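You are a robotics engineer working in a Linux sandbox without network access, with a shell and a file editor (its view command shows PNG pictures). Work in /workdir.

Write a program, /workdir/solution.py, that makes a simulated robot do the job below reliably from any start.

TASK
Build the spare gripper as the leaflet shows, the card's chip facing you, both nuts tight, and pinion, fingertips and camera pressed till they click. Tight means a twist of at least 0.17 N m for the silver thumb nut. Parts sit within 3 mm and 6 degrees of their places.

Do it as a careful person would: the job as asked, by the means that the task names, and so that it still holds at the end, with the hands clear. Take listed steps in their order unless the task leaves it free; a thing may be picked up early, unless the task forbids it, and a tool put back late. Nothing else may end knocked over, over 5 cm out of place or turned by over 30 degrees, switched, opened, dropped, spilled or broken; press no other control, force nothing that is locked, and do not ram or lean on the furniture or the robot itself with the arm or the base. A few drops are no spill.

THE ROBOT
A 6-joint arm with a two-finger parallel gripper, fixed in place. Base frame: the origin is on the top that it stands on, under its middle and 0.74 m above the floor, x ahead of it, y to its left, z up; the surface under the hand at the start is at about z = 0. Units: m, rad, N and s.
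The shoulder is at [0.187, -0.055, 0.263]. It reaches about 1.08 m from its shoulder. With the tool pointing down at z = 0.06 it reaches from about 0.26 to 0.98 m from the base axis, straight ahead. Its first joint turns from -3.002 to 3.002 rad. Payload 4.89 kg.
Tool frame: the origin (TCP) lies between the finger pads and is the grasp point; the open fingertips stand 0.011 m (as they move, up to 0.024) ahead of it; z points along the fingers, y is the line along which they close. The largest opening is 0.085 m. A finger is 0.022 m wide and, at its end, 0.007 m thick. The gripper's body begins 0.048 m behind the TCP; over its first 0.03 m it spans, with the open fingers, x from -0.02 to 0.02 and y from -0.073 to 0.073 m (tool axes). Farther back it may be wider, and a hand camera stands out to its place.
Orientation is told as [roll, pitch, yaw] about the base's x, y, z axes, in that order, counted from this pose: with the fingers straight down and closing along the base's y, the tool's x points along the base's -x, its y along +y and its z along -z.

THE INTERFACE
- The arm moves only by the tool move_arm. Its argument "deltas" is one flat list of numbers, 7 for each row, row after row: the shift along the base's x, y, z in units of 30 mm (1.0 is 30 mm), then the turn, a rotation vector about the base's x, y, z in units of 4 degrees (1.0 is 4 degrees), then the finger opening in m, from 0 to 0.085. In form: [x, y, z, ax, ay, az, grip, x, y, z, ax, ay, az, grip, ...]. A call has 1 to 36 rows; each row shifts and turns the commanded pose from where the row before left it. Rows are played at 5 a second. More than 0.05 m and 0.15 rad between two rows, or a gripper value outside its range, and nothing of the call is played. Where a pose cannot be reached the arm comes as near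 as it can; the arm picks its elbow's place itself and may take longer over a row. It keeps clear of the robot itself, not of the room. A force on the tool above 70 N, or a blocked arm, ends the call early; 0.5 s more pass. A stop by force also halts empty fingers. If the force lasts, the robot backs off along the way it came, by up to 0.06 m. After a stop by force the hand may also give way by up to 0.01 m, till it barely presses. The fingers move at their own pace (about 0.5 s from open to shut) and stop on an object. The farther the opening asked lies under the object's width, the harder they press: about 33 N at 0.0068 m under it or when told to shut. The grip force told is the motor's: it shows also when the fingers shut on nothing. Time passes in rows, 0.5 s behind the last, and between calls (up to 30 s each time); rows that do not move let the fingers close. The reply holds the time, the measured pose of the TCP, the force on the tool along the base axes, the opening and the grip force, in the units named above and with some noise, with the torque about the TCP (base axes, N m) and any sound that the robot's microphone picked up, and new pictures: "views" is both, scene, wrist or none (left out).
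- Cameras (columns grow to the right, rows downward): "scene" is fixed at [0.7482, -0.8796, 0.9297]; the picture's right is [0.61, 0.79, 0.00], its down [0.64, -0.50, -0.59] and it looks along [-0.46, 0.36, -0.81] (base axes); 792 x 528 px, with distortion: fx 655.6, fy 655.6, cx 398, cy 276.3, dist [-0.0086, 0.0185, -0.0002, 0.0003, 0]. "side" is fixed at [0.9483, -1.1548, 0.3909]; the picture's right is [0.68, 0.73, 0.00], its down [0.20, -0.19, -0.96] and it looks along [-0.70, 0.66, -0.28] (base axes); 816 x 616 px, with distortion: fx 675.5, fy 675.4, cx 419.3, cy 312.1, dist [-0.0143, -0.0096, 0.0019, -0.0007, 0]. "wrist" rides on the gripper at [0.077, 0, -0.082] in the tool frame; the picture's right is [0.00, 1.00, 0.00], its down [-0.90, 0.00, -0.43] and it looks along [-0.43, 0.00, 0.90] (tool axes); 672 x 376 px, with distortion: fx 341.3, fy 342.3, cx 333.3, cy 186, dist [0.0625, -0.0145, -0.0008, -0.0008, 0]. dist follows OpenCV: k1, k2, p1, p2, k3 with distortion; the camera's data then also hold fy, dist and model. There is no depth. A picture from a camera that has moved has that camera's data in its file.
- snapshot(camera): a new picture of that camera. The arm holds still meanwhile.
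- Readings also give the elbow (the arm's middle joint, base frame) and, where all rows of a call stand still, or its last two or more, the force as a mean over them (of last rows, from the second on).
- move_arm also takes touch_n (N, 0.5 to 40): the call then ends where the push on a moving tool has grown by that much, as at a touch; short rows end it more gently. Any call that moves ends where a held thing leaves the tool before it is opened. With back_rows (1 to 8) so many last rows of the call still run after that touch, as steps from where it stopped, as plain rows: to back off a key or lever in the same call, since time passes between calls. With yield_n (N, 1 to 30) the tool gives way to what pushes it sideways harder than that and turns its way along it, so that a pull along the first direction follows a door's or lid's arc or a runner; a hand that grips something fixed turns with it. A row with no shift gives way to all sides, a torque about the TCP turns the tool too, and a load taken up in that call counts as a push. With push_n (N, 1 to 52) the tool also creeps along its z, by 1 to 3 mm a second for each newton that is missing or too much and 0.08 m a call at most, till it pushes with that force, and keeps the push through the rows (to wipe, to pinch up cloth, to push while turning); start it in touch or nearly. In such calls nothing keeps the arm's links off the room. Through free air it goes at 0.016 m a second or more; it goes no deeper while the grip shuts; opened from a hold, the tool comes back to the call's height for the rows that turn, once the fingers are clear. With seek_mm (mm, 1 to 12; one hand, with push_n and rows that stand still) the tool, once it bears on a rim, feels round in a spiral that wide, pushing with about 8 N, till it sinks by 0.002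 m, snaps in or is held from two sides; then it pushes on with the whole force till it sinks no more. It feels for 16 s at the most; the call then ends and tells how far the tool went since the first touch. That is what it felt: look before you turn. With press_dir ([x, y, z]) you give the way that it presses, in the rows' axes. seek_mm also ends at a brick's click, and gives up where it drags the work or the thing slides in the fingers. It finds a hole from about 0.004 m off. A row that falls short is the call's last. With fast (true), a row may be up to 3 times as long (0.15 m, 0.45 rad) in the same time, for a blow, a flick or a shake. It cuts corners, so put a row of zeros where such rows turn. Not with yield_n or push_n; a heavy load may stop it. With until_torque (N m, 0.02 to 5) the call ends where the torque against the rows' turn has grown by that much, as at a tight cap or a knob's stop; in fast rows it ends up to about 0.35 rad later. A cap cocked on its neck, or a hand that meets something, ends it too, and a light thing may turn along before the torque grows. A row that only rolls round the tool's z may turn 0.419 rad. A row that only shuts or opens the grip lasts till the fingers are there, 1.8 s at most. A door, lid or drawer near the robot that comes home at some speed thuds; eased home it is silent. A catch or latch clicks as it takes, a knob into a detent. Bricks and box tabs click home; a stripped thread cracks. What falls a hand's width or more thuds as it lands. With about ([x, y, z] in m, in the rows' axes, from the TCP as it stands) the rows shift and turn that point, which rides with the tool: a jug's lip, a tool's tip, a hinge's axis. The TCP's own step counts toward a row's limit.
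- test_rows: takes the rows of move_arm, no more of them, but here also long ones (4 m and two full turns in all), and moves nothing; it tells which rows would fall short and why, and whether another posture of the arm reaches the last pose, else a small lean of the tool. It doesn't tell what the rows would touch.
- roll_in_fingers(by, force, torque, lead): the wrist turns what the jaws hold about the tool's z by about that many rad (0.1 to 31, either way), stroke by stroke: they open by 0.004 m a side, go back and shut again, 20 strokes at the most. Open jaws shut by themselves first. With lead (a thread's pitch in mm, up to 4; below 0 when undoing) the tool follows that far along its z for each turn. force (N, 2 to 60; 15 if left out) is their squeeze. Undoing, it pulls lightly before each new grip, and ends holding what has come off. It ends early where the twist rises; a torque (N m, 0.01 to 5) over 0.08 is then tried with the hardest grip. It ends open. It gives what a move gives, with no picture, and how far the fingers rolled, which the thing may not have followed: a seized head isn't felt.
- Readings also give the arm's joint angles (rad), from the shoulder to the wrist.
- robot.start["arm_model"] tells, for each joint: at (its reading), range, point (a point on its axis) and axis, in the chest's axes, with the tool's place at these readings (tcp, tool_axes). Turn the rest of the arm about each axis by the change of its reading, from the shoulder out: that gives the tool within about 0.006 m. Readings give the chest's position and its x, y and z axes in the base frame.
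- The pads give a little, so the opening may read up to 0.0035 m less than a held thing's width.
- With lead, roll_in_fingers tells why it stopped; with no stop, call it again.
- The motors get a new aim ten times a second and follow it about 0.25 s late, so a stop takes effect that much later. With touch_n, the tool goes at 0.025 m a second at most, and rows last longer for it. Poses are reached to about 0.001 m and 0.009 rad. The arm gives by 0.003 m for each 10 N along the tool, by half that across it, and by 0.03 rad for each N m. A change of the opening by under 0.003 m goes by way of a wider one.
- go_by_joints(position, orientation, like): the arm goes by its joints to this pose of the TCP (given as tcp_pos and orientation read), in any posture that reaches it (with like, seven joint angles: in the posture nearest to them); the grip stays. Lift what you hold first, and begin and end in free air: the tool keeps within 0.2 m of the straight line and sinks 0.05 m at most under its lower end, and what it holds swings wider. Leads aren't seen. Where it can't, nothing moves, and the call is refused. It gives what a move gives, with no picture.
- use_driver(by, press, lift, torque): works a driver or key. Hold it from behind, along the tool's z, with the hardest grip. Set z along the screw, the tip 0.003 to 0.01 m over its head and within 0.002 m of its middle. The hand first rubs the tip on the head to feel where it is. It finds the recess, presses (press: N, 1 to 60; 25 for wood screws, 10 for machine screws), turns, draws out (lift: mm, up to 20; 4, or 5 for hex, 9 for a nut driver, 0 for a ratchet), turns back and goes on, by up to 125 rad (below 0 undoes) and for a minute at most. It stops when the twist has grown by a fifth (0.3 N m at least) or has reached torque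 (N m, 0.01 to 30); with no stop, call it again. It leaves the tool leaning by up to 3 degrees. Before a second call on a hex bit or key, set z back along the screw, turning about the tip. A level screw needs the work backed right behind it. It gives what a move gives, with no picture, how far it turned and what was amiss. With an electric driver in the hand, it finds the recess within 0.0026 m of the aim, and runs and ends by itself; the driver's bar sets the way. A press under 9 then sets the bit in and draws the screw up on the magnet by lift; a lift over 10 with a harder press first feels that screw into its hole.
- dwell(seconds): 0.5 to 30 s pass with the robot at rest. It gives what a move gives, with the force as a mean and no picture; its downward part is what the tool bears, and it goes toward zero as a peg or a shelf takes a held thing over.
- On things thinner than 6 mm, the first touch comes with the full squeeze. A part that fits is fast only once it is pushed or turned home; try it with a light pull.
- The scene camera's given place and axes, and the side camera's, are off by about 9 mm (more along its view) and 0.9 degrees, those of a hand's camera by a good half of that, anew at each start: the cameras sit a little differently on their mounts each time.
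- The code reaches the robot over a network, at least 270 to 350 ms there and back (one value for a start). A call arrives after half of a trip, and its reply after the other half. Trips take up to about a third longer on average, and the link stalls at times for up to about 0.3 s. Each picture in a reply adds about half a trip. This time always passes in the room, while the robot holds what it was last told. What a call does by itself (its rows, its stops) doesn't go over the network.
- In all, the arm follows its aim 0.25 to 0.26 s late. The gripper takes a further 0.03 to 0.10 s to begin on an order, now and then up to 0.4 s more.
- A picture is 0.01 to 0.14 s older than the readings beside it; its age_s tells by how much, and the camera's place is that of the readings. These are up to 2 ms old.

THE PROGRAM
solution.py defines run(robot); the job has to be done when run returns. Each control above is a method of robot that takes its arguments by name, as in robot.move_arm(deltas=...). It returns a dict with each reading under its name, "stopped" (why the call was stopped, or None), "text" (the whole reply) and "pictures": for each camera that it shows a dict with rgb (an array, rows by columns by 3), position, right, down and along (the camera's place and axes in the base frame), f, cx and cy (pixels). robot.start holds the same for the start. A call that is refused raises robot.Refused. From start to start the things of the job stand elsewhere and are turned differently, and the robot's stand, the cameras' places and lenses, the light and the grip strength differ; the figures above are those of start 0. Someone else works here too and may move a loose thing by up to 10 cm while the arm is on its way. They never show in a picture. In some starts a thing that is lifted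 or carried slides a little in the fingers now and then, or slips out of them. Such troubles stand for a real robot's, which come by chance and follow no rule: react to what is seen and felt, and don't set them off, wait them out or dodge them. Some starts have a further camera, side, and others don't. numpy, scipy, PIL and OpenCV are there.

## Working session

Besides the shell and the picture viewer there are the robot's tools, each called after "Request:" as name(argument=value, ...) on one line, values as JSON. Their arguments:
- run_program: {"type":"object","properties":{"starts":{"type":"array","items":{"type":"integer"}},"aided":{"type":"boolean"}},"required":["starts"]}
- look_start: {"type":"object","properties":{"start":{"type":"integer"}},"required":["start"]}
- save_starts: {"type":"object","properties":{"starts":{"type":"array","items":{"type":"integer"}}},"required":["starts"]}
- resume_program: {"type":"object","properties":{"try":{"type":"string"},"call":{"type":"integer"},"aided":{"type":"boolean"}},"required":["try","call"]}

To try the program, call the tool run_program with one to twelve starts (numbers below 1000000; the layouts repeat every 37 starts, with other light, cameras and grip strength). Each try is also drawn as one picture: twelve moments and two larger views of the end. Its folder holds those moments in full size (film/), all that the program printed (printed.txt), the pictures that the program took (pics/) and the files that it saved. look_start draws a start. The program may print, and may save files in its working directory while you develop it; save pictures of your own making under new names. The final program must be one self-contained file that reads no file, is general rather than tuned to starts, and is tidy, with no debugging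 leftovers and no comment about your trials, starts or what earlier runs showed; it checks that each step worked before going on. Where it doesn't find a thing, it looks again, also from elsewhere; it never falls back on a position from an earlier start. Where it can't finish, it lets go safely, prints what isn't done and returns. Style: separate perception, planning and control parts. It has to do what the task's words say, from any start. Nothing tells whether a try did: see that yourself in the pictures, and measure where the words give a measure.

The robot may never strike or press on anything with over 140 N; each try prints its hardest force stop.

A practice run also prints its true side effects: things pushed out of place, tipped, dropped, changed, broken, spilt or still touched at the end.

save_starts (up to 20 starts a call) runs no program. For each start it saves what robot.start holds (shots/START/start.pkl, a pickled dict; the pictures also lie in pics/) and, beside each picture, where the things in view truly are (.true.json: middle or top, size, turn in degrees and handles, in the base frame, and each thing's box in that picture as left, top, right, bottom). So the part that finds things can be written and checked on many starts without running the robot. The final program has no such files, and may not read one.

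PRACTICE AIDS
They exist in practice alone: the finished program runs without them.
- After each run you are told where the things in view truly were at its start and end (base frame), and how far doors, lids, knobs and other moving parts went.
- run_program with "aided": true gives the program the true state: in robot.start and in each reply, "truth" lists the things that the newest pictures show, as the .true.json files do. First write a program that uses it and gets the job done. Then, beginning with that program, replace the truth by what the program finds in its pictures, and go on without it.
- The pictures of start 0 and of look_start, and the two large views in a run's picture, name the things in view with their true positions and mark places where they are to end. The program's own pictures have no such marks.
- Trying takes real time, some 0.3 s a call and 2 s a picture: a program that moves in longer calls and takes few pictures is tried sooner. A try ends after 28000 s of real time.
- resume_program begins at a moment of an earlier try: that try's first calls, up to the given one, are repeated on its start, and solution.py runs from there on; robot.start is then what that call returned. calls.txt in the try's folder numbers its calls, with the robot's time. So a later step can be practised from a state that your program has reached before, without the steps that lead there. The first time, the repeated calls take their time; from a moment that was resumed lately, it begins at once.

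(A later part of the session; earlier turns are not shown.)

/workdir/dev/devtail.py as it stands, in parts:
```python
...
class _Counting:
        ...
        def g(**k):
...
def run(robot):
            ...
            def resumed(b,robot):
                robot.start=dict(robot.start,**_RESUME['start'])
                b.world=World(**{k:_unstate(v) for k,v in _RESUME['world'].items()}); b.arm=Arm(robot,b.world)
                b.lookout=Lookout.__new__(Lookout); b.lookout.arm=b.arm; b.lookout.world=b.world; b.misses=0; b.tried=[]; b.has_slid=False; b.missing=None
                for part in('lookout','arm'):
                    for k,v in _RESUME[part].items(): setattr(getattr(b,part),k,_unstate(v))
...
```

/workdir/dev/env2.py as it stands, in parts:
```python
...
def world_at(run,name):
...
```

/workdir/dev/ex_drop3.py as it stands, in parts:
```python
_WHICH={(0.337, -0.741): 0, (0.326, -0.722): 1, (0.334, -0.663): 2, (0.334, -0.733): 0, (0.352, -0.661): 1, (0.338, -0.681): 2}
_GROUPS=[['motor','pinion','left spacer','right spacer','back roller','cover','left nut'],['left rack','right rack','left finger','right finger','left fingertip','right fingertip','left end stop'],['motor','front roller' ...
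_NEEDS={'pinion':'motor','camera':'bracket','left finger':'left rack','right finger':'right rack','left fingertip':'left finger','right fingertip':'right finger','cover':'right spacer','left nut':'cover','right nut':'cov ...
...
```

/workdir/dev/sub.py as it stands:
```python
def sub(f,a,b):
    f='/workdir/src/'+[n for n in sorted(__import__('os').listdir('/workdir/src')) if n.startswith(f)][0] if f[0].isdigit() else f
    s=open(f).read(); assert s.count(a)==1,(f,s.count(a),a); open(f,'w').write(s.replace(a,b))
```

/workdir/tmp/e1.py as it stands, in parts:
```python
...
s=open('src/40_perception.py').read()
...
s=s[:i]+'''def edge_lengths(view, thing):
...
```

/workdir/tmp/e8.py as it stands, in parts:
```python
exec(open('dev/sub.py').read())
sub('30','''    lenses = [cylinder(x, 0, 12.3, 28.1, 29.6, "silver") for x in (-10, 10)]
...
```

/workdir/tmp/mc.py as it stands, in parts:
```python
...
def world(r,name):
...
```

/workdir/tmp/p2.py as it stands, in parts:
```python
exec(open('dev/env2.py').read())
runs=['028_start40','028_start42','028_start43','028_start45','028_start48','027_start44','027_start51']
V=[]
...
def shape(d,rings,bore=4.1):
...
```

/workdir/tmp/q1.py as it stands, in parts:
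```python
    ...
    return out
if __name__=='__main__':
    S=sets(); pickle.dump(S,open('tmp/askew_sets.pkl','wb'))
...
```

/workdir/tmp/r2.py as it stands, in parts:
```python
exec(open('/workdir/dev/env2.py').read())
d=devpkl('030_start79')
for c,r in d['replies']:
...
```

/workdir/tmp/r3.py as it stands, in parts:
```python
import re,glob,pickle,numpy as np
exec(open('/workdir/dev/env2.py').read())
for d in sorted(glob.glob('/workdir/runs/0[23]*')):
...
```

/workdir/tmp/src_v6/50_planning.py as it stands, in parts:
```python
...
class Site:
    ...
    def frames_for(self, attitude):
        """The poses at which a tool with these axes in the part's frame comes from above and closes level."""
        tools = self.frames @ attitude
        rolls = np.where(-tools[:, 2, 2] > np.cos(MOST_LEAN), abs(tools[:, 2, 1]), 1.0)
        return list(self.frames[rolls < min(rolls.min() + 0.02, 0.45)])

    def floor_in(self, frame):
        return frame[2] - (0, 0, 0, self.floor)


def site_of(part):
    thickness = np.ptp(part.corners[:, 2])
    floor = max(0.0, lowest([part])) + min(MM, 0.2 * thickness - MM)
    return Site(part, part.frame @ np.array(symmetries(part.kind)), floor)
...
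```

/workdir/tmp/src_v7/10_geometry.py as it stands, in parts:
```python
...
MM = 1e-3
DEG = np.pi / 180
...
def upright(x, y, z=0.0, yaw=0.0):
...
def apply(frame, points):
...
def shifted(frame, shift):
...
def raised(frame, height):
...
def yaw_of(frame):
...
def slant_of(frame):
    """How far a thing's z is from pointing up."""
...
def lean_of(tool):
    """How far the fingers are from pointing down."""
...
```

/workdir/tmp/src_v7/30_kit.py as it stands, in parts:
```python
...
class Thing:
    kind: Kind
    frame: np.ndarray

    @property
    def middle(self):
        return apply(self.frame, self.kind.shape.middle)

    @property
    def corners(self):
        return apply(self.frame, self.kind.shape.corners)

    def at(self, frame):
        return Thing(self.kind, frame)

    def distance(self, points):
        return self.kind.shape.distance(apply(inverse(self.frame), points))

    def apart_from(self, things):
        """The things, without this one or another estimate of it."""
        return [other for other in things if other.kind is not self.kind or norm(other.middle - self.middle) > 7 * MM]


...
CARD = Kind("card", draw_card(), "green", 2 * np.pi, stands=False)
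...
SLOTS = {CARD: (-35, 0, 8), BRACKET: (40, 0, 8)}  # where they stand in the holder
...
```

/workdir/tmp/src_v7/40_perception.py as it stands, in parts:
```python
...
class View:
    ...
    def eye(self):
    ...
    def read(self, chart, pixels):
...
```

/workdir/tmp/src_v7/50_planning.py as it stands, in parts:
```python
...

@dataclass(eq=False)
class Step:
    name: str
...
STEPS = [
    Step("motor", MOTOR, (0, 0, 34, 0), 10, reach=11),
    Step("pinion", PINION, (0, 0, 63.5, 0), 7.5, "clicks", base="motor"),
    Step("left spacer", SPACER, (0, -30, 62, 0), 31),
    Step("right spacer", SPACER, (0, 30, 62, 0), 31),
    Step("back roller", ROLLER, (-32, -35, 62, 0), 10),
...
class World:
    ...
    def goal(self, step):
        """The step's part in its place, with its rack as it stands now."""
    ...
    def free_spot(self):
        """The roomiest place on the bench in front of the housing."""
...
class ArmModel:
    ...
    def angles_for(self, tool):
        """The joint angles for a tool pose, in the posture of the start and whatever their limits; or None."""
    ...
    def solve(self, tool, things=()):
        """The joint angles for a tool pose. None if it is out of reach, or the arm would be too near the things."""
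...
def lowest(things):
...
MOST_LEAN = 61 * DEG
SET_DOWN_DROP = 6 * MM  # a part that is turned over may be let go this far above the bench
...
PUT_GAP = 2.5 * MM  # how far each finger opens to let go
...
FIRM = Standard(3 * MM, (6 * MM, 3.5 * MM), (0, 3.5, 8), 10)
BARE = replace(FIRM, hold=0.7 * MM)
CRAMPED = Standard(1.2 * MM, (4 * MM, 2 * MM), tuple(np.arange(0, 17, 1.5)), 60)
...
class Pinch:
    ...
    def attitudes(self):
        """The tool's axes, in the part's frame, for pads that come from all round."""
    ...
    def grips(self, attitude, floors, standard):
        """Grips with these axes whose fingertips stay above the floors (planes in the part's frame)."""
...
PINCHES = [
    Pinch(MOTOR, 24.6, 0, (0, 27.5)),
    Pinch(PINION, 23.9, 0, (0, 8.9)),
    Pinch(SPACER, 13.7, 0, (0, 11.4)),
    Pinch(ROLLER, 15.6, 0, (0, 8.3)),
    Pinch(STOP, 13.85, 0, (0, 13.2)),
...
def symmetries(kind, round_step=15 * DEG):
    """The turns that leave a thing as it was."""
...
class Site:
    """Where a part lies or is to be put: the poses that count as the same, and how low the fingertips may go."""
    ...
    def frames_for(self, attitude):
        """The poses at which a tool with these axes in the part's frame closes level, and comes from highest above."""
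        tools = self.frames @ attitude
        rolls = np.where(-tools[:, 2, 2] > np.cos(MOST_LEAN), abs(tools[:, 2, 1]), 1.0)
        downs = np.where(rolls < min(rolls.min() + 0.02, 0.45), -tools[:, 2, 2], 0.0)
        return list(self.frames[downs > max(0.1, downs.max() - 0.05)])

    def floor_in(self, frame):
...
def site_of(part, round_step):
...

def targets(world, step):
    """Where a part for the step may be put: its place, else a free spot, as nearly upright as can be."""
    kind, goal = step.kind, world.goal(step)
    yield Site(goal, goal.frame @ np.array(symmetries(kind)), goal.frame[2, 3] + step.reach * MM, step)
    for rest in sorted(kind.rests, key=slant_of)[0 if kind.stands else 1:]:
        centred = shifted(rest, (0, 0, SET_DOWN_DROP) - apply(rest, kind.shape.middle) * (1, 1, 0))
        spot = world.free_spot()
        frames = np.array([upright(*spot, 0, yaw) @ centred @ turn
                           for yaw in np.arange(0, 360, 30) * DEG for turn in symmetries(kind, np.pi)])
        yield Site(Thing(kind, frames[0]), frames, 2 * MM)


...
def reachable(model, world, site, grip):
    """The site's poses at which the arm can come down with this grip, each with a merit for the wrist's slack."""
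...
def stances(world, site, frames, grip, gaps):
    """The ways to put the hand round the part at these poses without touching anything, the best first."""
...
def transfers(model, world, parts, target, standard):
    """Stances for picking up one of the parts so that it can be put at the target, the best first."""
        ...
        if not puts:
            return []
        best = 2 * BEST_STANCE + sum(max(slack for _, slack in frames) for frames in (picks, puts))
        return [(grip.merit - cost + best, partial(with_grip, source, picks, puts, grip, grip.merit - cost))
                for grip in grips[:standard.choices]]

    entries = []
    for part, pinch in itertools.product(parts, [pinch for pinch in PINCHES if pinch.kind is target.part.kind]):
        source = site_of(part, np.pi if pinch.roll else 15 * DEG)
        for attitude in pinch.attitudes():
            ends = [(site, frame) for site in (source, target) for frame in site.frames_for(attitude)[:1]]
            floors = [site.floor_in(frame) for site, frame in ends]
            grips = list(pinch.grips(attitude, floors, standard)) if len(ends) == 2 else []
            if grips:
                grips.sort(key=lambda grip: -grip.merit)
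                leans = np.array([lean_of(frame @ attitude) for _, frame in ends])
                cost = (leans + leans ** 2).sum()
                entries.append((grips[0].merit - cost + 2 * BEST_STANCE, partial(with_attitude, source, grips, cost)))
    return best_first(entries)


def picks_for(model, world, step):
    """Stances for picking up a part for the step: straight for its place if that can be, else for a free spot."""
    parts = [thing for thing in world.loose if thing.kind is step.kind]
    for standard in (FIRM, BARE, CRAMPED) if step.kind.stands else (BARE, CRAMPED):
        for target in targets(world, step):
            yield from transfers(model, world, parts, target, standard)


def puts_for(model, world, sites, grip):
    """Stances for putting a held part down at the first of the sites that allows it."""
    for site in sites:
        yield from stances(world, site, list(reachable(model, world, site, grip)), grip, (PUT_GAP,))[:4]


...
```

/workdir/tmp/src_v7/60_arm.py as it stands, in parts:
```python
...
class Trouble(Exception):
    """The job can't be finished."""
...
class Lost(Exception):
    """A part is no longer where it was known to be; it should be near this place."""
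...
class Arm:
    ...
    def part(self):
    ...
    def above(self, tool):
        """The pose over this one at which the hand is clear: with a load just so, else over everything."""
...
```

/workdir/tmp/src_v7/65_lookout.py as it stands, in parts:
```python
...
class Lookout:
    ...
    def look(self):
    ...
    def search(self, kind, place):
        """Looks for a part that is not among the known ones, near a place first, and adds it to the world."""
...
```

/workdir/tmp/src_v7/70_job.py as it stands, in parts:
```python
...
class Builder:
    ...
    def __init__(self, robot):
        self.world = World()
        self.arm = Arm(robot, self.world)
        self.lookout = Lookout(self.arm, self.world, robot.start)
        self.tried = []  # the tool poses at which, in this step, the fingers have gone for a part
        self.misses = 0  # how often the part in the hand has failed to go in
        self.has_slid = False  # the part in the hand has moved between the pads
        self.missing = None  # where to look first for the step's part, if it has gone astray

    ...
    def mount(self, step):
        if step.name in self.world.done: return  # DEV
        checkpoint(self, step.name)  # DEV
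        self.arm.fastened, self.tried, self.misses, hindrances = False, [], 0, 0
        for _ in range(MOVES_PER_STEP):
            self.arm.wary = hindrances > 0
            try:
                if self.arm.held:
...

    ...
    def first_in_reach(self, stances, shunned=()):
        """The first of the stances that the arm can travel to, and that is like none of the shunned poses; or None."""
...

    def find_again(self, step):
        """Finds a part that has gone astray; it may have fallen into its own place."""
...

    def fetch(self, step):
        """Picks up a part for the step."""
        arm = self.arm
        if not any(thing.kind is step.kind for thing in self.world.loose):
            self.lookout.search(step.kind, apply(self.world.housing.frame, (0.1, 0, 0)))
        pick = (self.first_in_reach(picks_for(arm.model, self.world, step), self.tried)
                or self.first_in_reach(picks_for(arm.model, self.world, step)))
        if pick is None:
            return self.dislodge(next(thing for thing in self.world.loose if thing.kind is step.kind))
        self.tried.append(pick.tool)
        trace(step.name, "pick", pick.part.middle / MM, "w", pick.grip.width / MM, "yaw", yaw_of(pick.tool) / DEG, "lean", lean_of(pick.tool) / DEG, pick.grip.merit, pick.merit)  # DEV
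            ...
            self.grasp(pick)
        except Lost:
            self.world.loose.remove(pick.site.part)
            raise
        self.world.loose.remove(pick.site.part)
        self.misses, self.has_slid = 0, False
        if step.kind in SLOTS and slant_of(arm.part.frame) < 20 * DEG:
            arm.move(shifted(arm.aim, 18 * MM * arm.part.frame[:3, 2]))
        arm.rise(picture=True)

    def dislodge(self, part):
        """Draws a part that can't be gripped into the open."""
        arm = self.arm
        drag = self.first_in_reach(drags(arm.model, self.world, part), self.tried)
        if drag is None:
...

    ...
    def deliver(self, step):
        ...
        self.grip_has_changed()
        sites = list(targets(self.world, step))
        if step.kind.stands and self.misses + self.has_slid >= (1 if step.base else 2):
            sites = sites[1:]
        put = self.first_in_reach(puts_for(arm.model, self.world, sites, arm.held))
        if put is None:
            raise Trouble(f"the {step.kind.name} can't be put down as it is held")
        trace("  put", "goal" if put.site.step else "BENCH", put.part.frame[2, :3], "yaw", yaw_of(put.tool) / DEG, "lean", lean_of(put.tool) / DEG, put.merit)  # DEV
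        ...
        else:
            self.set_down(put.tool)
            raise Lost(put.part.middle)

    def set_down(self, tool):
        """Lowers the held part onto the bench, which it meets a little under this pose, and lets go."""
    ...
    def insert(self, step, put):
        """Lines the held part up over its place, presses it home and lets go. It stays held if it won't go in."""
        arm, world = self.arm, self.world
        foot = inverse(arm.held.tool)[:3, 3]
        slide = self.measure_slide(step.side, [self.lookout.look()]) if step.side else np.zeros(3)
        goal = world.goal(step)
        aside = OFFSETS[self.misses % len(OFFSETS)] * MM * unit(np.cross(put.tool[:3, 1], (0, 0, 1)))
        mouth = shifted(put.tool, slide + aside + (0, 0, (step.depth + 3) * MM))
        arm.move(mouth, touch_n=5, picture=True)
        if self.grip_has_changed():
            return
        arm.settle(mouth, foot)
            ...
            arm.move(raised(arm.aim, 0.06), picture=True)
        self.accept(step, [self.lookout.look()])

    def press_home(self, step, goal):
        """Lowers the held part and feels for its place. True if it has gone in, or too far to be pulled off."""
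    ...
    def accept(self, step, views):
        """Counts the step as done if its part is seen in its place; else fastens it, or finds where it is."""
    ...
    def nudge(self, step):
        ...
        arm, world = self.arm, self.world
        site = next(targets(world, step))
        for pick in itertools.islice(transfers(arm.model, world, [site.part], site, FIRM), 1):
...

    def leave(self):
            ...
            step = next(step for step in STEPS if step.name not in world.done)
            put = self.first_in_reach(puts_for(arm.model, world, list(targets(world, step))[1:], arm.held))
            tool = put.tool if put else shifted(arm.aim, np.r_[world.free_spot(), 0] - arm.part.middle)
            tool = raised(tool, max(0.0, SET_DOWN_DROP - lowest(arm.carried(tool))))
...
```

```bash
cd /workdir && cat > tmp/s1.py <<'E'
exec(open('dev/sub.py').read())
sub('50','''        """The poses at which a tool with these axes in the part's frame closes level, and comes from highest above."""
        tools = self.frames @ attitude
        rolls = np.where(-tools[:, 2, 2] > np.cos(MOST_LEAN), abs(tools[:, 2, 1]), 1.0)
        downs = np.where(rolls < min(rolls.min() + 0.02, 0.45), -tools[:, 2, 2], 0.0)
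        return list(self.frames[downs > max(0.1, downs.max() - 0.05)])
''','''        """The poses at which a tool with these axes in the part's frame comes from above and closes level."""
        tools = self.frames @ attitude
        rolls = np.where(-tools[:, 2, 2] > np.cos(MOST_LEAN), abs(tools[:, 2, 1]), 1.0)
        return list(self.frames[rolls < min(rolls.min() + 0.1, 0.45)])

    def split_for(self, attitude):
        """Sites with those poses, one for each direction that is up in the part's frame."""
        groups = {}
        for frame in self.frames_for(attitude):
            groups.setdefault(tuple(frame[2, :3].round(1)), []).append(frame)
        return [replace(self, frames=np.array(frames)) for frames in groups.values()]
''')
sub('50','''    yield Site(goal, goal.frame @ np.array(symmetries(kind)), goal.frame[2, 3] + step.reach * MM, step)
    for rest''','''    place = Site(goal, goal.frame @ np.array(symmetries(kind)), goal.frame[2, 3] + step.reach * MM, step)
    yield place
    if kind is CARD:  # in its slot the wrong way round, it can be gripped anew and turned
        yield replace(place, frames=place.frames @ upright(0, 0, 0, np.pi))
    for rest''')
sub('50','''        source = site_of(part, np.pi if pinch.roll else 15 * DEG)
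        for attitude in pinch.attitudes():
            ends = [(site, frame) for site in (source, target) for frame in site.frames_for(attitude)[:1]]
''','''        whole = site_of(part, np.pi if pinch.roll else 15 * DEG)
        for attitude, source in ((way, site) for way in pinch.attitudes() for site in whole.split_for(way)):
            ends = [(site, frame) for site in (source, target) for frame in site.frames_for(attitude)[:1]]
''')
sub('50','''def picks_for(model, world, step):
    """Stances for picking up a part for the step: straight for its place if that can be, else for a free spot."""
    parts = [thing for thing in world.loose if thing.kind is step.kind]
    for standard in (FIRM, BARE, CRAMPED) if step.kind.stands else (BARE, CRAMPED):
        for target in targets(world, step):
            yield from transfers(model, world, parts, target, standard)
''','''def picks_for(model, world, kind, sites):
    """Stances for picking up a part, for the first of the sites that allows it; firm grips that set it up go first."""
    parts = [thing for thing in world.loose if thing.kind is kind]
    for standard, site in itertools.product((FIRM, BARE, CRAMPED), sites):
        if standard is not FIRM or (kind.stands and site.part.is_upright):
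            yield from transfers(model, world, parts, site, standard)
''')
sub('30','''    def at(self, frame):
        return Thing(self.kind, frame)
''','''    @property
    def is_upright(self):
        return slant_of(self.frame) < 20 * DEG

    def at(self, frame):
        return Thing(self.kind, frame)
''')
sub('70','''        self.misses = 0  # how often''','''        self.laid = []  # what was up in the part's frame each time that it was, in this step, laid down for a new grip
        self.misses = 0  # how often''')
sub('70','''        self.arm.fastened, self.tried, self.misses, hindrances = False, [], 0, 0
''','''        self.arm.fastened, self.tried, self.laid, self.misses, hindrances = False, [], [], 0, 0
''')
sub('70','''    def find_again(self, step):''','''    def fresh(self, sites):
        """The sites, without those at which the part has been laid down before to no avail."""
        return [site for site in sites if not any(np.allclose(site.part.frame[2, :3], up) for up in self.laid)]

    def find_again(self, step):''')
sub('70','''        arm = self.arm
        if not any(thing.kind is step.kind for thing in self.world.loose):
            self.lookout.search(step.kind, apply(self.world.housing.frame, (0.1, 0, 0)))
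        pick = (self.first_in_reach(picks_for(arm.model, self.world, step), self.tried)
                or self.first_in_reach(picks_for(arm.model, self.world, step)))
        if pick is None:
            return self.dislodge(next(thing for thing in self.world.loose if thing.kind is step.kind))
''','''        arm, world = self.arm, self.world
        if not any(thing.kind is step.kind for thing in world.loose):
            self.lookout.search(step.kind, apply(world.housing.frame, (0.1, 0, 0)))
        sites = list(targets(world, step))
        pick = (self.first_in_reach(picks_for(arm.model, world, step.kind, self.fresh(sites)), self.tried)
                or self.first_in_reach(picks_for(arm.model, world, step.kind, sites)))
        if pick is None:
            return self.dislodge(next(thing for thing in world.loose if thing.kind is step.kind))
''')
sub('70','''        except Lost:
            self.world.loose.remove(pick.site.part)
            raise
        self.world.loose.remove(pick.site.part)
        self.misses, self.has_slid = 0, False
        if step.kind in SLOTS and slant_of(arm.part.frame) < 20 * DEG:
''','''        except Lost:
            world.loose.remove(pick.site.part)
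            raise
        world.loose.remove(pick.site.part)
        self.misses, self.has_slid = 0, False
        if step.kind in SLOTS and arm.part.is_upright:
''')
sub('70','''        """Draws a part that can't be gripped into the open."""
        arm = self.arm
''','''        """Draws a part that can't be gripped into the open; one that stands in a slot is only looked at anew."""
        arm = self.arm
        if part.kind in SLOTS and part.is_upright:
            self.world.loose.remove(part)
            raise Lost(part.middle)
''')
sub('70','''        put = self.first_in_reach(puts_for(arm.model, self.world, sites, arm.held))
        if put is None:
            raise Trouble(f"the {step.kind.name} can't be put down''','''        put = self.first_in_reach(puts_for(arm.model, self.world, self.fresh(sites) + sites, arm.held))
        if put is None:
            raise Trouble(f"the {step.kind.name} can't be put down''')
sub('70','''            self.set_down(put.tool)
            raise Lost''','''            self.set_down(put.tool)
            self.laid += [] if put.site.part.is_upright else [put.site.part.frame[2, :3]]
            raise Lost''')
sub('70','''        self.accept(step, [self.lookout.look()])

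    def press_home''','''        if step.kind is CARD and put.part.frame[:3, 1] @ goal.frame[:3, 1] < 0:
            world.loose.append(put.part)
            self.missing = None
        else:
            self.accept(step, [self.lookout.look()])

    def press_home''')
sub('70','''            put = self.first_in_reach(puts_for(arm.model, world, list(targets(world, step))[1:], arm.held))
''','''            spots = [site for site in targets(world, step) if not site.step]
            put = self.first_in_reach(puts_for(arm.model, world, spots, arm.held))
''')
E
python3 tmp/s1.py && sed -i 's/b.tried=\[\];/b.tried=[]; b.laid=[]; b.lookout.first_views=[];/' dev/devtail.py && grep -n "picks_for" dev/*.py tmp/q*.py | cut -c1-160
cat > tmp/r4.py <<'E'
exec(open('/workdir/dev/env2.py').read())
def show(w,m,name,n=2):
    step=next(s for s in STEPS if s.name==name); t0=time.time(); sites=list(targets(w,step))
    for i,p in zip(range(n),picks_for(m,w,step.kind,sites)):
        put=next(puts_for(m,w,sites,p.grip),None)
        print(name,'w',p.grip.width/MM,'yaw',round(yaw_of(p.tool)/DEG),'lean',round(lean_of(p.tool)/DEG),'->',sites.index(put.site),'yaw',round(yaw_of(put.tool)/DEG),'lean',round(lean_of(put.tool)/DEG),round(time.time()-t0,1))
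    print('  t',round(time.time()-t0,1))
w,m=world_at('030_start79','bracket'); show(w,m,'bracket')
for name in ('card','left finger','left rack','bracket','left fingertip','camera'):
    step=next(s for s in STEPS if s.name==name)
    for k,rest in enumerate(step.kind.rests):
        if k==0: continue
        for yaw in (0.3,2.0):
            w,m=world_at('028_start40',name); w.loose=[t for t in w.loose if t.kind is not step.kind]
            w.loose.append(Thing(step.kind,upright(*w.free_spot(),0,yaw)@shifted(rest,-apply(rest,step.kind.shape.middle)*(1,1,0))))
            print(k,rest[2,:3],yaw,end=' '); show(w,m,name,1)
E
export OMP_NUM_THREADS=1 OPENBLAS_NUM_THREADS=1; timeout 570 python3 tmp/r4.py | paste - - | cut -c1-170
```

```text
dev/ex_plan.py:14:            pick=b.first_in_reach(picks_for(arm.model,w,step))
bracket w 27.5 yaw -3 lean 19 -> 0 yaw 0 lean 10 1.2	bracket w 27.5 yaw 177 lean 19 -> 0 yaw 0 lean 10 1.4
  t 1.4	1 [ 0. -1.  0.] 0.3 card w 35.8 yaw -73 lean 0 -> 2 yaw -60 lean 0 1.0
  t 1.0	1 [ 0. -1.  0.] 2.0 card w 35.8 yaw -155 lean 0 -> 2 yaw -60 lean 0 1.0
  t 1.0	2 [0. 1. 0.] 0.3 card w 35.8 yaw -73 lean 60 -> 1 yaw -180 lean 30 0.8
  t 0.8	2 [0. 1. 0.] 2.0 card w 35.8 yaw 25 lean 60 -> 1 yaw -180 lean 30 0.7
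  t 0.7	1 [-1.   0.   0.2] 0.3 left finger w 19.5 yaw -163 lean 38 -> 0 yaw -90 lean 40 0.3
  t 0.3	1 [-1.   0.   0.2] 2.0 left finger w 19.5 yaw -65 lean 28 -> 0 yaw -90 lean 50 0.2
  t 0.2	2 [ 0. -1.  0.] 0.3 left finger w 7.6 yaw -73 lean 30 -> 0 yaw 0 lean 60 0.4
  t 0.4	2 [ 0. -1.  0.] 2.0 left finger w 19.9 yaw 25 lean 0 -> 3 yaw -60 lean 0 1.4
  t 1.4	3 [ 1.   0.  -0.3] 0.3 left finger w 19.5 yaw -163 lean 2 -> 5 yaw -60 lean 2 1.3
  t 1.3	3 [ 1.   0.  -0.3] 2.0 left finger w 19.5 yaw -65 lean 58 -> 0 yaw -90 lean 50 0.2
  t 0.2	4 [0. 1. 0.] 0.3 left finger w 7.6 yaw -73 lean 50 -> 0 yaw 0 lean 40 0.2
  t 0.2	4 [0. 1. 0.] 2.0 left finger w 7.6 yaw 25 lean 50 -> 0 yaw 0 lean 40 0.3
  t 0.3	1 [-0.2 -1.  -0. ] 0.3 left rack w 11.6 yaw -85 lean 32 -> 0 yaw 0 lean 60 0.5
  t 0.5	1 [-0.2 -1.  -0. ] 2.0 left rack w 11.6 yaw -168 lean 32 -> 0 yaw -180 lean 60 0.4
  t 0.4	2 [1. 0. 0.] 0.3 left rack w 9.65 yaw 17 lean 40 -> 1 yaw -90 lean 50 1.7
  t 1.7	2 [1. 0. 0.] 2.0 left rack w 34.4 yaw -65 lean 50 -> 0 yaw -90 lean 40 0.4
  t 0.4	3 [0. 1. 0.] 0.3 left rack w 11.6 yaw -73 lean 60 -> 1 yaw -120 lean 30 1.0
  t 1.0	3 [0. 1. 0.] 2.0 left rack w 11.6 yaw 25 lean 60 -> 1 yaw -30 lean 30 1.4
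  t 1.4	1 [-1.   0.   0.1] 0.3 bracket w 17.0 yaw 17 lean 36 -> 0 yaw -90 lean 50 0.2
  t 0.2	1 [-1.   0.   0.1] 2.0 bracket w 17.0 yaw -65 lean 26 -> 0 yaw -90 lean 60 0.2
  t 0.2	2 [ 0.  -1.   0.1] 0.3 bracket w 27.5 yaw -73 lean 36 -> 0 yaw 0 lean 50 0.3
  t 0.3	2 [ 0.  -1.   0.1] 2.0 bracket w 27.5 yaw -155 lean 26 -> 0 yaw -180 lean 60 0.4
  t 0.4	1 [-1.  0.  0.] 0.3 left fingertip w 21.9 yaw 17 lean 50 -> 0 yaw -90 lean 40 0.2
  t 0.2	1 [-1.  0.  0.] 2.0 left fingertip w 21.9 yaw -65 lean 30 -> 0 yaw -90 lean 60 0.2
  t 0.2	2 [ 0. -1.  0.] 0.3 left fingertip w 15.699999999999998 yaw -73 lean 40 -> 0 yaw 0 lean 50 0.6
  t 0.6	2 [ 0. -1.  0.] 2.0 left fingertip w 23.15 yaw -65 lean 40 -> 2 yaw -60 lean 50 1.2
  t 1.2	3 [-0.  0. -1.] 0.3 left fingertip w 21.9 yaw 17 lean 50 -> 2 yaw -90 lean 40 0.7
  t 0.7	3 [-0.  0. -1.] 2.0 left fingertip w 21.9 yaw -65 lean 50 -> 2 yaw -90 lean 40 0.4
  t 0.4	1 [-1.  0.  0.] 0.3 camera w 23.4 yaw 17 lean 60 -> 0 yaw -90 lean 30 0.8
  t 0.8	1 [-1.  0.  0.] 2.0 camera w 23.4 yaw -65 lean 40 -> 1 yaw -60 lean 50 1.9
  t 1.9	2 [ 0. -1.  0.] 0.3 camera w 41.6 yaw -73 lean 40 -> 0 yaw 0 lean 50 0.6
  t 0.6	2 [ 0. -1.  0.] 2.0 camera w 29.0 yaw -65 lean 40 -> 2 yaw -60 lean 50 1.3
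  t 1.3	3 [-0.  0. -1.] 0.3 camera w 23.4 yaw 17 lean 50 -> 2 yaw -90 lean 40 0.7
  t 0.7	3 [-0.  0. -1.] 2.0 camera w 23.4 yaw -65 lean 50 -> 2 yaw -90 lean 40 0.4
  t 0.4	
```

```bash
cd /workdir && grep -n "def draw_card" -A8 src/30_kit.py; grep -A12 "370 card pick" runs/030_start87/trace.txt | cut -c1-150;  grep -B3 "370 card pick" runs/030_start87/trace.txt | cut -c1-190; grep -n "def draw_palm" -B14 -A22 src/30_kit.py
cat > tmp/r5.py <<'E'
exec(open('/workdir/dev/env2.py').read())
import collections
def why(m,tool,things):
    a=m.angles_for(tool)
    if a is None: return 'reach'
    b=(a<m.limits[:,0])|(a>m.limits[:,1])
    if b.any(): return f'limit{np.flatnonzero(b)}'
    if m.solve(tool) is None: return 'wall/bench'
    for t in things:
        if m.solve(tool,[t]) is None: return 'arm-'+t.kind.name
step=next(s for s in STEPS if s.name=='card'); pinch=next(p for p in PINCHES if p.kind is CARD)
for k,rest in enumerate(CARD.rests):
    if k==0: continue
    print(k,rest[2]/(1,1,1,MM))
    w,m=world_at('028_start40','card'); w.loose=[t for t in w.loose if t.kind is not CARD]
    p=Thing(CARD,upright(*w.free_spot(),0,0.3)@shifted(rest,-apply(rest,CARD.shape.middle)*(1,1,0))); w.loose.append(p)
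    src=site_of(p,15*DEG)
    for ti,t in enumerate(list(targets(w,step))[:2]):
        for att in pinch.attitudes():
            a,b=src.frames_for(att),t.frames_for(att)
            if not(a and b): continue
            gs=sorted(pinch.grips(att,[src.floor_in(a[0]),t.floor_in(b[0])],BARE),key=lambda g:-g.merit)
            T=b[0]@att
            print('  target',ti,'leans',round(lean_of(a[0]@att)/DEG),round(lean_of(T)/DEG),'yaw',round(yaw_of(T)/DEG),'dir',T[:3,2],len(gs),end=' ')
            if gs: print(why(m,a[0]@gs[0].tool,w.things),why(m,b[0]@gs[0].tool,w.things),[len(stances(w,src,[(a[0],0)],g,BARE.gaps)) for g in gs[:4]],[len(stances(w,t,[(b[0],0)],g,(PUT_GAP,))) for g in gs[:4]],[round(g.merit,2) for g in gs[:3]])
            else: print()
E
export OMP_NUM_THREADS=1 OPENBLAS_NUM_THREADS=1; timeout 570 python3 tmp/r5.py
```

```text
123:def draw_card():
124-    """The chip is on the side of -y."""
125-    return Shape([box(0, 0, 35.8, 1.6, 0, 45.7, "green"), box(0, -1.5, 14, 1.4, 16.4, 30.2, "dark")])
126-
127-
128-def draw_finger():
129-    """It leans toward +x."""
130-    profile = [(-15, 17), (5, 17), (14.85, 46.2), (14.85, 59.35), (-1.1, 59.35)]
131-    arm = loft(*([(x, y, z) for x, z in profile] for y in (-9.75, 9.75)), "orange")
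 370 card pick [377.6 -413.0 1.5] w 35.80 yaw -40.80 lean 60.00 0.23 0.50
 373   sight [-0.89 -0.47 0.00] 0.80
 374   sight [0.11 0.07 0.00] 0.88
 378   sight [0.14 -0.23 0.00] 0.86
 379   closed 35.90 [0.11 -0.02 2.2]
 381   put goal [0.00 -0.00 1.0] yaw 0.03 lean 29.84 0.43
 387   SUSPECT card False
 392   touch 0.21 [2.4 0.80 -0.10] False
 393   push 0.02 [0.51 1.4 7.5] False
 398   placed [-0.10 0.36 0.92] 0.93 1 False
 399 camera pick [200.0 -201.0 14.5] w 23.40 yaw -57.31 lean 10.00 1.10 0.34
 400   sight [0.06 -0.07 -0.00] 0.86
 401   sight [-0.06 -0.01 -0.00] 0.79
 343 LOST [347.2 -370.1 84.3]
 355   in holder card 0.00
 369   examine card [378.2 -413.4 1.5] [0.00 -1.0 0.00] 0.72 [[[377.6 -413.0 1.5] [0.00 1.0 -0.00] 0.72]]
 370 card pick [377.6 -413.0 1.5] w 35.80 yaw -40.80 lean 60.00 0.23 0.50
149-                  box(40, 0, 32, 20, 7.7, 23.5, "wood")], spacing=2.0)
150-
151-
152-def draw_leaflet():
153-    """It leans back from its lower edge, toward -x."""
154-    profile = [(0, 0), (-150.5, 260.7), (-152.6, 259.5), (-2.8, 0)]
155-    return Shape([loft(*([(x, y, z) for x, z in profile] for y in (-211, 211)), "paper")], spacing=8.0)
156-
157-
158-def draw_base_plate():
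159-    """The plate that the arm stands on, with the room that the robot keeps round it."""
160-    return Shape([box(20, -45, 270, 350, 66, 105, "dark")], spacing=4.0)
161-
162-
163:def draw_palm():
164-    """The robot's own palm, camera and wrist flange, in the tool's frame."""
165-    return Shape([box(0, 0, 40, 60, -72, -62, "dark"), box(0, 0, 75, 85, -150, -72, "dark"),
166-                  box(62, 0, 66, 34, -130, -72, "dark"), box(-50, 0, 30, 40, -140, -95, "dark")], spacing=6.0)
167-
168-
169-@lru_cache(maxsize=None)
170-def jaws_at(opening_mm):
171-    """The robot's own fingers and their links, in the tool's frame."""
172-    pad, tip = opening_mm / 2, fingertip_lead(opening_mm * MM) / MM
173-    links = [((22, pad, pad + 7.5, tip), (22, pad, pad + 7.5, tip - 38)),
174-             ((15, pad + 6, pad + 13, tip - 4), (27, pad + 2, pad + 32, tip - 48)),
175-             ((39, pad + 1, pad + 14, tip - 39), (39, 6, 20, -78)),
176-             ((27, pad + 18, pad + 32, tip - 48), (27, 50, 69, -62 - 0.3 * opening_mm))]
177-    solids = [loft(*(rectangle(0, side * (inner + outer) / 2, width, outer - inner, z)
178-                     for width, inner, outer, z in ends), "dark") for ends in links for side in (-1, 1)]
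179-    return Kind("jaws", Shape(solids, spacing=3.0), "dark", np.pi)
180-
181-
182-def fingertip_lead(opening):
183-    """How far the fingertips stand ahead of the TCP: each finger swings on a link."""
184-    return float(np.sqrt(0.0575 ** 2 - (opening / 2 - 0.0057) ** 2) - 0.033)
185-
1 [ 0.  -1.   0.   0.8]
  target 0 leans 30 60 yaw -180 dir [-0.9 -0.  -0.5] 3 limit[5] arm-bracket [2, 2, 2] [0, 0, 0] [np.float64(0.05), np.float64(-0.07), np.float64(-0.16)]
  target 0 leans 40 50 yaw -180 dir [-0.8 -0.  -0.6] 3 limit[5] None [2, 2, 2] [0, 0, 0] [np.float64(0.13), np.float64(0.04), np.float64(-0.05)]
  target 0 leans 50 40 yaw -180 dir [-0.6 -0.  -0.8] 3 limit[5] None [2, 2, 2] [0, 0, 0] [np.float64(0.08), np.float64(0.03), np.float64(0.03)]
  target 0 leans 60 30 yaw -180 dir [-0.5 -0.  -0.9] 3 limit[5] None [0, 0, 0] [0, 0, 0] [np.float64(0.13), np.float64(0.03), np.float64(-0.06)]
  target 0 leans 60 30 yaw 0 dir [-0.5 -0.  -0.9] 3 wall/bench None [0, 0, 0] [0, 0, 0] [np.float64(0.13), np.float64(0.03), np.float64(-0.06)]
  target 0 leans 50 40 yaw 0 dir [-0.6 -0.  -0.8] 3 arm-holder None [0, 0, 0] [0, 0, 0] [np.float64(0.08), np.float64(0.03), np.float64(0.03)]
  target 0 leans 40 50 yaw 0 dir [-0.8 -0.  -0.6] 3 arm-finger None [2, 2, 2] [0, 0, 0] [np.float64(0.13), np.float64(0.04), np.float64(-0.05)]
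  target 0 leans 30 60 yaw 0 dir [-0.9 -0.  -0.5] 3 None arm-bracket [2, 2, 2] [0, 0, 0] [np.float64(0.05), np.float64(-0.07), np.float64(-0.16)]
  target 1 leans 30 60 yaw 0 dir [ 0.9  0.  -0.5] 3 limit[5] arm-leaflet [2, 2, 2] [0, 0, 0] [np.float64(0.05), np.float64(-0.07), np.float64(-0.16)]
  target 1 leans 40 50 yaw 0 dir [ 0.8  0.  -0.6] 3 limit[5] arm-leaflet [2, 2, 2] [0, 0, 0] [np.float64(0.13), np.float64(0.04), np.float64(-0.05)]
  target 1 leans 50 40 yaw 0 dir [ 0.6  0.  -0.8] 3 limit[5] arm-leaflet [2, 2, 2] [0, 0, 0] [np.float64(0.08), np.float64(0.03), np.float64(0.03)]
  target 1 leans 60 30 yaw 0 dir [ 0.5  0.  -0.9] 3 limit[5] arm-leaflet [0, 0, 0] [1, 1, 1] [np.float64(0.13), np.float64(0.03), np.float64(-0.06)]
  target 1 leans 60 30 yaw -180 dir [ 0.5  0.  -0.9] 3 wall/bench arm-leaflet [0, 0, 0] [1, 1, 1] [np.float64(0.13), np.float64(0.03), np.float64(-0.06)]
  target 1 leans 50 40 yaw -180 dir [ 0.6  0.  -0.8] 3 arm-holder arm-leaflet [0, 0, 0] [1, 1, 1] [np.float64(0.08), np.float64(0.03), np.float64(0.03)]
  target 1 leans 40 50 yaw -180 dir [ 0.8  0.  -0.6] 3 arm-finger arm-leaflet [2, 2, 2] [0, 0, 0] [np.float64(0.13), np.float64(0.04), np.float64(-0.05)]
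  target 1 leans 30 60 yaw -180 dir [ 0.9  0.  -0.5] 3 None arm-leaflet [2, 2, 2] [0, 0, 0] [np.float64(0.05), np.float64(-0.07), np.float64(-0.16)]
2 [0.  1.  0.  2.2]
  target 0 leans 60 30 yaw -180 dir [ 0.5  0.  -0.9] 6 limit[5] arm-leaflet [0, 0, 0, 0] [1, 1, 1, 1] [np.float64(0.23), np.float64(0.13), np.float64(0.04)]
  target 0 leans 50 40 yaw -180 dir [ 0.6  0.  -0.8] 5 limit[5] arm-leaflet [0, 0, 0, 0] [1, 1, 1, 1] [np.float64(0.2), np.float64(0.14), np.float64(0.1)]
  target 0 leans 40 50 yaw -180 dir [ 0.8  0.  -0.6] 4 limit[5] arm-leaflet [2, 2, 2, 2] [0, 0, 0, 0] [np.float64(0.18), np.float64(0.09), np.float64(0.01)]
  target 0 leans 30 60 yaw -180 dir [ 0.9  0.  -0.5] 3 limit[5] arm-leaflet [2, 2, 2] [0, 0, 0] [np.float64(0.12), np.float64(0.05), np.float64(-0.1)]
  target 0 leans 30 60 yaw 0 dir [ 0.9  0.  -0.5] 3 None arm-leaflet [2, 2, 2] [0, 0, 0] [np.float64(0.12), np.float64(0.05), np.float64(-0.1)]
  target 0 leans 40 50 yaw 0 dir [ 0.8  0.  -0.6] 4 None arm-leaflet [2, 2, 2, 2] [0, 0, 0, 0] [np.float64(0.18), np.float64(0.09), np.float64(0.01)]
  target 0 leans 50 40 yaw 0 dir [ 0.6  0.  -0.8] 5 None arm-leaflet [2, 2, 2, 2] [0, 0, 0, 0] [np.float64(0.2), np.float64(0.14), np.float64(0.1)]
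  target 0 leans 60 30 yaw 0 dir [ 0.5  0.  -0.9] 6 None arm-leaflet [2, 2, 2, 2] [1, 1, 1, 1] [np.float64(0.23), np.float64(0.13), np.float64(0.04)]
  target 1 leans 60 30 yaw 0 dir [-0.5 -0.  -0.9] 6 limit[5] None [0, 0, 0, 0] [0, 0, 0, 1] [np.float64(0.23), np.float64(0.13), np.float64(0.04)]
  target 1 leans 50 40 yaw 0 dir [-0.6 -0.  -0.8] 5 limit[5] None [0, 0, 0, 0] [0, 0, 0, 0] [np.float64(0.2), np.float64(0.14), np.float64(0.1)]
  target 1 leans 40 50 yaw 0 dir [-0.8 -0.  -0.6] 4 limit[5] None [2, 2, 2, 2] [0, 0, 0, 0] [np.float64(0.18), np.float64(0.09), np.float64(0.01)]
  target 1 leans 30 60 yaw 0 dir [-0.9 -0.  -0.5] 3 limit[5] arm-bracket [2, 2, 2] [0, 0, 0] [np.float64(0.12), np.float64(0.05), np.float64(-0.1)]
  target 1 leans 30 60 yaw -180 dir [-0.9 -0.  -0.5] 3 None arm-bracket [2, 2, 2] [0, 0, 0] [np.float64(0.12), np.float64(0.05), np.float64(-0.1)]
  target 1 leans 40 50 yaw -180 dir [-0.8 -0.  -0.6] 4 None None [2, 2, 2, 2] [0, 0, 0, 0] [np.float64(0.18), np.float64(0.09), np.float64(0.01)]
  target 1 leans 50 40 yaw -180 dir [-0.6 -0.  -0.8] 5 None None [2, 2, 2, 2] [0, 0, 0, 0] [np.float64(0.2), np.float64(0.14), np.float64(0.1)]
  target 1 leans 60 30 yaw -180 dir [-0.5 -0.  -0.9] 6 None None [2, 2, 2, 2] [0, 0, 0, 1] [np.float64(0.23), np.float64(0.13), np.float64(0.04)]
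```

```bash
cd /workdir && cat > tmp/s2.py <<'E'
exec(open('dev/sub.py').read())
s=open('src/50_planning.py').read()
a=s.index('def targets(world, step):'); b=s.index('@dataclass(eq=False)\nclass Stance')
s=s[:a]+'''def free_poses(world, kind, rest):
    """A part at a free spot, just over the bench, resting in this way and turned all round."""
    spot, centred = world.free_spot(), shifted(rest, (0, 0, SET_DOWN_DROP) - apply(rest, kind.shape.middle) * (1, 1, 0))
    return [upright(*spot, 0, yaw) @ centred for yaw in np.arange(0, 360, 30) * DEG]


def bench_site(kind, frames):
    frames = np.array([frame @ turn for frame in frames for turn in symmetries(kind, np.pi)])
    return Site(Thing(kind, frames[0]), frames, 2 * MM)


def targets(world, step):
    """Where a part for the step may be set up: in its place, else where it can stand for a new grip."""
    kind, goal = step.kind, world.goal(step)
    sites = [Site(goal, goal.frame @ np.array(symmetries(kind)), goal.frame[2, 3] + step.reach * MM, step)]
    if kind is CARD:
        sites.append(replace(sites[0], frames=sites[0].frames @ upright(0, 0, 0, np.pi)))
    if kind.stands:
        sites.append(bench_site(kind, free_poses(world, kind, np.eye(4))))
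    return sites


'''+s[b:]
a=s.index('def picks_for('); b=s.index('def puts_for(')
s=s[:a]+'''def stopovers(model, world, step):
    """Yields where a part for the step may be laid down: so that it can be set up from there, else in any way."""
    kind, ends = step.kind, targets(world, step)
    ways = [free_poses(world, kind, rest) for rest in sorted(kind.rests, key=slant_of)[1:]]
    for frames in ways:
        useful = [frame for frame in frames for part in [Thing(kind, raised(frame, -SET_DOWN_DROP))]
                  if any(any(transfers(model, world, [part], end, BARE)) for end in ends)]
        if useful:
            yield bench_site(kind, useful)
    for frames in ways:
        yield bench_site(kind, frames)


def picks_for(model, world, step):
    """Stances for picking up a part for the step: to set it up if that can be, else to lay it down in a better way."""
    parts = [thing for thing in world.loose if thing.kind is step.kind]
    standards = (FIRM, BARE, CRAMPED) if step.kind.stands else (BARE, CRAMPED)
    for standard, site in itertools.product(standards, targets(world, step)):
        yield from transfers(model, world, parts, site, standard)
    for site in stopovers(model, world, step):
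        for standard in (BARE, CRAMPED):
            yield from transfers(model, world, parts, site, standard)


'''+s[b:]
open('src/50_planning.py','w').write(s)
sub('70','''        self.laid = []  # what was up in the part's frame each time that it was, in this step, laid down for a new grip
''','')
sub('70','self.tried, self.laid, self.misses, hindrances = False, [], [], 0, 0','self.tried, self.misses, hindrances = False, [], 0, 0')
sub('70','''    def fresh(self, sites):
        """The sites, without those at which the part has been laid down before to no avail."""
        return [site for site in sites if not any(np.allclose(site.part.frame[2, :3], up) for up in self.laid)]

''','')
sub('70','''        sites = list(targets(world, step))
        pick = (self.first_in_reach(picks_for(arm.model, world, step.kind, self.fresh(sites)), self.tried)
                or self.first_in_reach(picks_for(arm.model, world, step.kind, sites)))
''','''        pick = (self.first_in_reach(picks_for(arm.model, world, step), self.tried)
                or self.first_in_reach(picks_for(arm.model, world, step)))
''')
sub('70','''        sites = list(targets(self.world, step))
        if step.kind.stands and self.misses + self.has_slid >= (1 if step.base else 2):
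            sites = sites[1:]
        put = self.first_in_reach(puts_for(arm.model, self.world, self.fresh(sites) + sites, arm.held))
''','''        needs_new_grip = step.kind.stands and self.misses + self.has_slid >= (1 if step.base else 2)
        put = self.first_in_reach(puts_for(arm.model, self.world, step, arm.held, needs_new_grip))
''')
sub('70','''            self.laid += [] if put.site.part.is_upright else [put.site.part.frame[2, :3]]
''','')
sub('70','''            spots = [site for site in targets(world, step) if not site.step]
            put = self.first_in_reach(puts_for(arm.model, world, spots, arm.held))
''','''            put = self.first_in_reach(puts_for(arm.model, world, step, arm.held, only_on_bench=True))
''')
sub('70','site = next(targets(world, step))','site = targets(world, step)[0]')
sub('50','''def puts_for(model, world, sites, grip):
    """Stances for putting a held part down at the first of the sites that allows it."""
    for site in sites:
        yield from stances(world, site, list(reachable(model, world, site, grip)), grip, (PUT_GAP,))[:4]
''','''def puts_for(model, world, step, grip, only_on_bench=False):
    """Stances for putting the step's part down as it is held, as far on its way as can be."""
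    for site in itertools.chain(targets(world, step), stopovers(model, world, step)):
        if not (only_on_bench and site.step):
            yield from stances(world, site, list(reachable(model, world, site, grip)), grip, (PUT_GAP,))[:4]
''')
E
python3 tmp/s2.py; sed -i 's/ b.laid=\[\];//' dev/devtail.py
cat > tmp/r4.py <<'E'
exec(open('/workdir/dev/env2.py').read())
def chain(w,m,step,part):
    out=[]
    for hop in range(5):
        t0=time.time(); w.loose.append(part); p=next(picks_for(m,w,step),None); w.loose.remove(part)
        if p is None: return out+[f'NOPICK {time.time()-t0:.0f}s']
        t1=time.time(); put=next(puts_for(m,w,step,p.grip),None)
        if put is None: return out+['NOPUT']
        tag=f"w{p.grip.width/MM:.0f} l{lean_of(p.tool)/DEG:.0f}>l{lean_of(put.tool)/DEG:.0f} {t1-t0:.0f}+{time.time()-t1:.0f}s"
        if put.site.step:
            if step.kind is CARD and put.part.frame[:3,1]@w.goal(step).frame[:3,1]<0: out.append(tag+' REV'); part=put.part; continue
            return out+[tag+' GOAL']
        out.append(tag+(' up' if put.part.is_upright else ' lie')); part=Thing(step.kind,raised(put.part.frame,-lowest([put.part])))
    return out+['LOOP']
if __name__=='__main__':
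  run=sys.argv[1]
  for name in sys.argv[2:]:
    step=next(s for s in STEPS if s.name==name)
    for k,rest in enumerate(step.kind.rests):
        if k==0: continue
        for yaw in (0.3,2.0,4.2):
            w,m=world_at(run,name); src=next(t for t in w.loose if t.kind is step.kind); w.loose=[t for t in w.loose if t.kind is not step.kind]
            part=Thing(step.kind,upright(*w.free_spot(),0,yaw)@shifted(rest,-apply(rest,step.kind.shape.middle)*(1,1,0)))
            print(name,k,yaw,chain(w,m,step,part),flush=True)
E
export OMP_NUM_THREADS=1 OPENBLAS_NUM_THREADS=1; (timeout 570 python3 tmp/r4.py 028_start40 card "left finger" "left fingertip" > tmp/r4a.log 2>&1 &) ; timeout 570 python3 tmp/r4.py 028_start42 card "right finger" camera bracket > tmp/r4b.log 2>&1; cat tmp/r4a.log tmp/r4b.log
```

```text
card 1 0.3 ['w36 l0>l0 16+10s lie', 'w36 l0>l0 12+10s lie', 'w36 l0>l0 12+10s lie', 'w36 l0>l0 11+10s lie', 'w36 l0>l0 11+10s lie', 'LOOP']
card 1 2.0 ['w36 l0>l0 11+10s lie', 'w36 l0>l0 11+10s lie', 'w36 l0>l0 11+10s lie', 'w36 l0>l0 11+10s lie', 'w36 l0>l0 11+9s lie', 'LOOP']
card 1 4.2 ['w36 l0>l0 11+9s lie', 'w36 l0>l0 11+9s lie', 'w36 l0>l0 11+10s lie', 'w36 l0>l0 11+9s lie', 'w36 l0>l0 10+9s lie', 'LOOP']
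card 2 0.3 ['w36 l60>l30 1+0s REV', 'w36 l0>l0 1+0s GOAL']
card 2 2.0 ['w36 l60>l30 1+0s REV', 'w36 l0>l0 1+0s GOAL']
card 2 4.2 ['w36 l0>l0 10+9s lie', 'w36 l60>l30 1+0s REV', 'w36 l0>l0 1+0s GOAL']
left finger 1 0.3 ['w20 l38>l40 0+0s GOAL']
left finger 1 2.0 ['w20 l28>l50 0+0s GOAL']
left finger 1 4.2 ['w20 l18>l60 0+0s GOAL']
left finger 2 0.3 ['w8 l30>l60 0+0s GOAL']
left finger 2 2.0 ['w20 l0>l0 8+6s lie', 'w8 l30>l60 0+0s GOAL']
left finger 2 4.2 ['w8 l40>l50 0+0s GOAL']
left finger 3 0.3 ['w20 l2>l2 13+12s lie', 'w20 l58>l50 0+0s GOAL']
left finger 3 2.0 ['w20 l58>l50 0+0s GOAL']
left finger 3 4.2 ['w20 l58>l50 0+0s GOAL']
left finger 4 0.3 ['w8 l50>l40 0+0s GOAL']
left finger 4 2.0 ['w8 l50>l40 0+0s GOAL']
left finger 4 4.2 ['w20 l0>l0 11+10s lie', 'w8 l30>l60 0+0s up', 'w20 l0>l0 0+0s GOAL']
left fingertip 1 0.3 ['w22 l50>l40 0+0s GOAL']
left fingertip 1 2.0 ['w22 l30>l60 0+0s GOAL']
left fingertip 1 4.2 ['w22 l0>l0 3+2s lie', 'w22 l50>l40 0+0s GOAL']
left fingertip 2 0.3 ['w16 l40>l50 1+0s GOAL']
left fingertip 2 2.0 ['w23 l40>l50 3+2s lie', 'w22 l50>l40 0+0s GOAL']
left fingertip 2 4.2 ['w16 l50>l40 0+0s GOAL']
left fingertip 3 0.3 ['w22 l50>l40 3+2s lie', 'w22 l50>l40 0+0s GOAL']
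left fingertip 3 2.0 ['w22 l50>l40 2+2s lie', 'w22 l50>l40 0+0s GOAL']
left fingertip 3 4.2 ['w22 l40>l50 3+2s lie', 'w22 l30>l60 0+0s GOAL']
card 1 0.3 ['w36 l0>l0 13+10s lie', 'w36 l0>l0 10+9s lie', 'w36 l0>l0 10+10s lie', 'w36 l0>l0 10+9s lie', 'w36 l0>l0 10+9s lie', 'LOOP']
card 1 2.0 ['w36 l0>l0 10+9s lie', 'w36 l0>l0 10+9s lie', 'w36 l0>l0 10+9s lie', 'w36 l0>l0 10+9s lie', 'w36 l0>l0 9+9s lie', 'LOOP']
card 1 4.2 ['w36 l0>l0 10+9s lie', 'w36 l0>l0 9+8s lie', 'w36 l0>l0 9+9s lie', 'w36 l0>l0 10+9s lie', 'w36 l0>l0 10+9s lie', 'LOOP']
card 2 0.3 ['w36 l60>l30 0+0s REV', 'w36 l0>l0 1+0s GOAL']
card 2 2.0 ['w36 l60>l30 1+0s REV', 'w36 l0>l0 1+0s GOAL']
card 2 4.2 ['w36 l0>l0 9+9s lie', 'w36 l60>l30 1+0s REV', 'w36 l0>l0 1+0s GOAL']
right finger 1 0.3 ['w20 l38>l40 0+0s GOAL']
right finger 1 2.0 ['w20 l28>l50 0+0s GOAL']
right finger 1 4.2 ['w20 l18>l60 0+0s up', 'w20 l0>l0 0+0s GOAL']
right finger 2 0.3 ['w8 l30>l60 1+0s up', 'w20 l0>l0 0+0s GOAL']
right finger 2 2.0 ['w20 l0>l0 6+6s lie', 'w8 l30>l60 0+0s up', 'w20 l0>l0 0+0s GOAL']
right finger 2 4.2 ['w8 l40>l50 0+0s GOAL']
right finger 3 0.3 ['w20 l2>l2 13+13s lie', 'w20 l58>l50 0+0s up', 'w20 l0>l0 0+0s GOAL']
right finger 3 2.0 ['w20 l58>l50 0+0s up', 'w20 l0>l0 0+0s GOAL']
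right finger 3 4.2 ['w20 l58>l50 1+0s up', 'w20 l0>l0 0+0s GOAL']
right finger 4 0.3 ['w8 l40>l50 0+0s GOAL']
right finger 4 2.0 ['w8 l40>l50 0+0s GOAL']
right finger 4 4.2 ['w20 l0>l0 10+9s lie', 'w8 l30>l60 0+0s GOAL']
camera 1 0.3 ['w23 l60>l30 1+0s GOAL']
camera 1 2.0 ['w23 l40>l50 1+0s up', 'w23 l0>l0 0+0s GOAL']
camera 1 4.2 ['w23 l30>l60 1+0s up', 'w23 l0>l0 0+0s GOAL']
camera 2 0.3 ['w42 l40>l50 0+0s GOAL']
camera 2 2.0 ['w29 l40>l50 12+9s lie', 'w23 l30>l60 1+0s up', 'w23 l0>l0 0+0s GOAL']
camera 2 4.2 ['w42 l50>l40 0+0s GOAL']
camera 3 0.3 ['w23 l50>l40 10+8s lie', 'w23 l60>l30 1+0s GOAL']
camera 3 2.0 ['w23 l50>l40 10+8s lie', 'w23 l60>l30 1+0s GOAL']
camera 3 4.2 ['w23 l50>l40 14+9s lie', 'w23 l30>l60 1+0s up', 'w23 l0>l0 0+0s GOAL']
bracket 1 0.3 ['w17 l36>l50 0+0s GOAL']
bracket 1 2.0 ['w17 l26>l60 0+0s GOAL']
bracket 1 4.2 ['w17 l36>l50 0+0s GOAL']
bracket 2 0.3 ['w28 l36>l50 0+0s GOAL']
bracket 2 2.0 ['w28 l26>l60 0+0s GOAL']
bracket 2 4.2 ['w28 l36>l50 0+0s GOAL']
```

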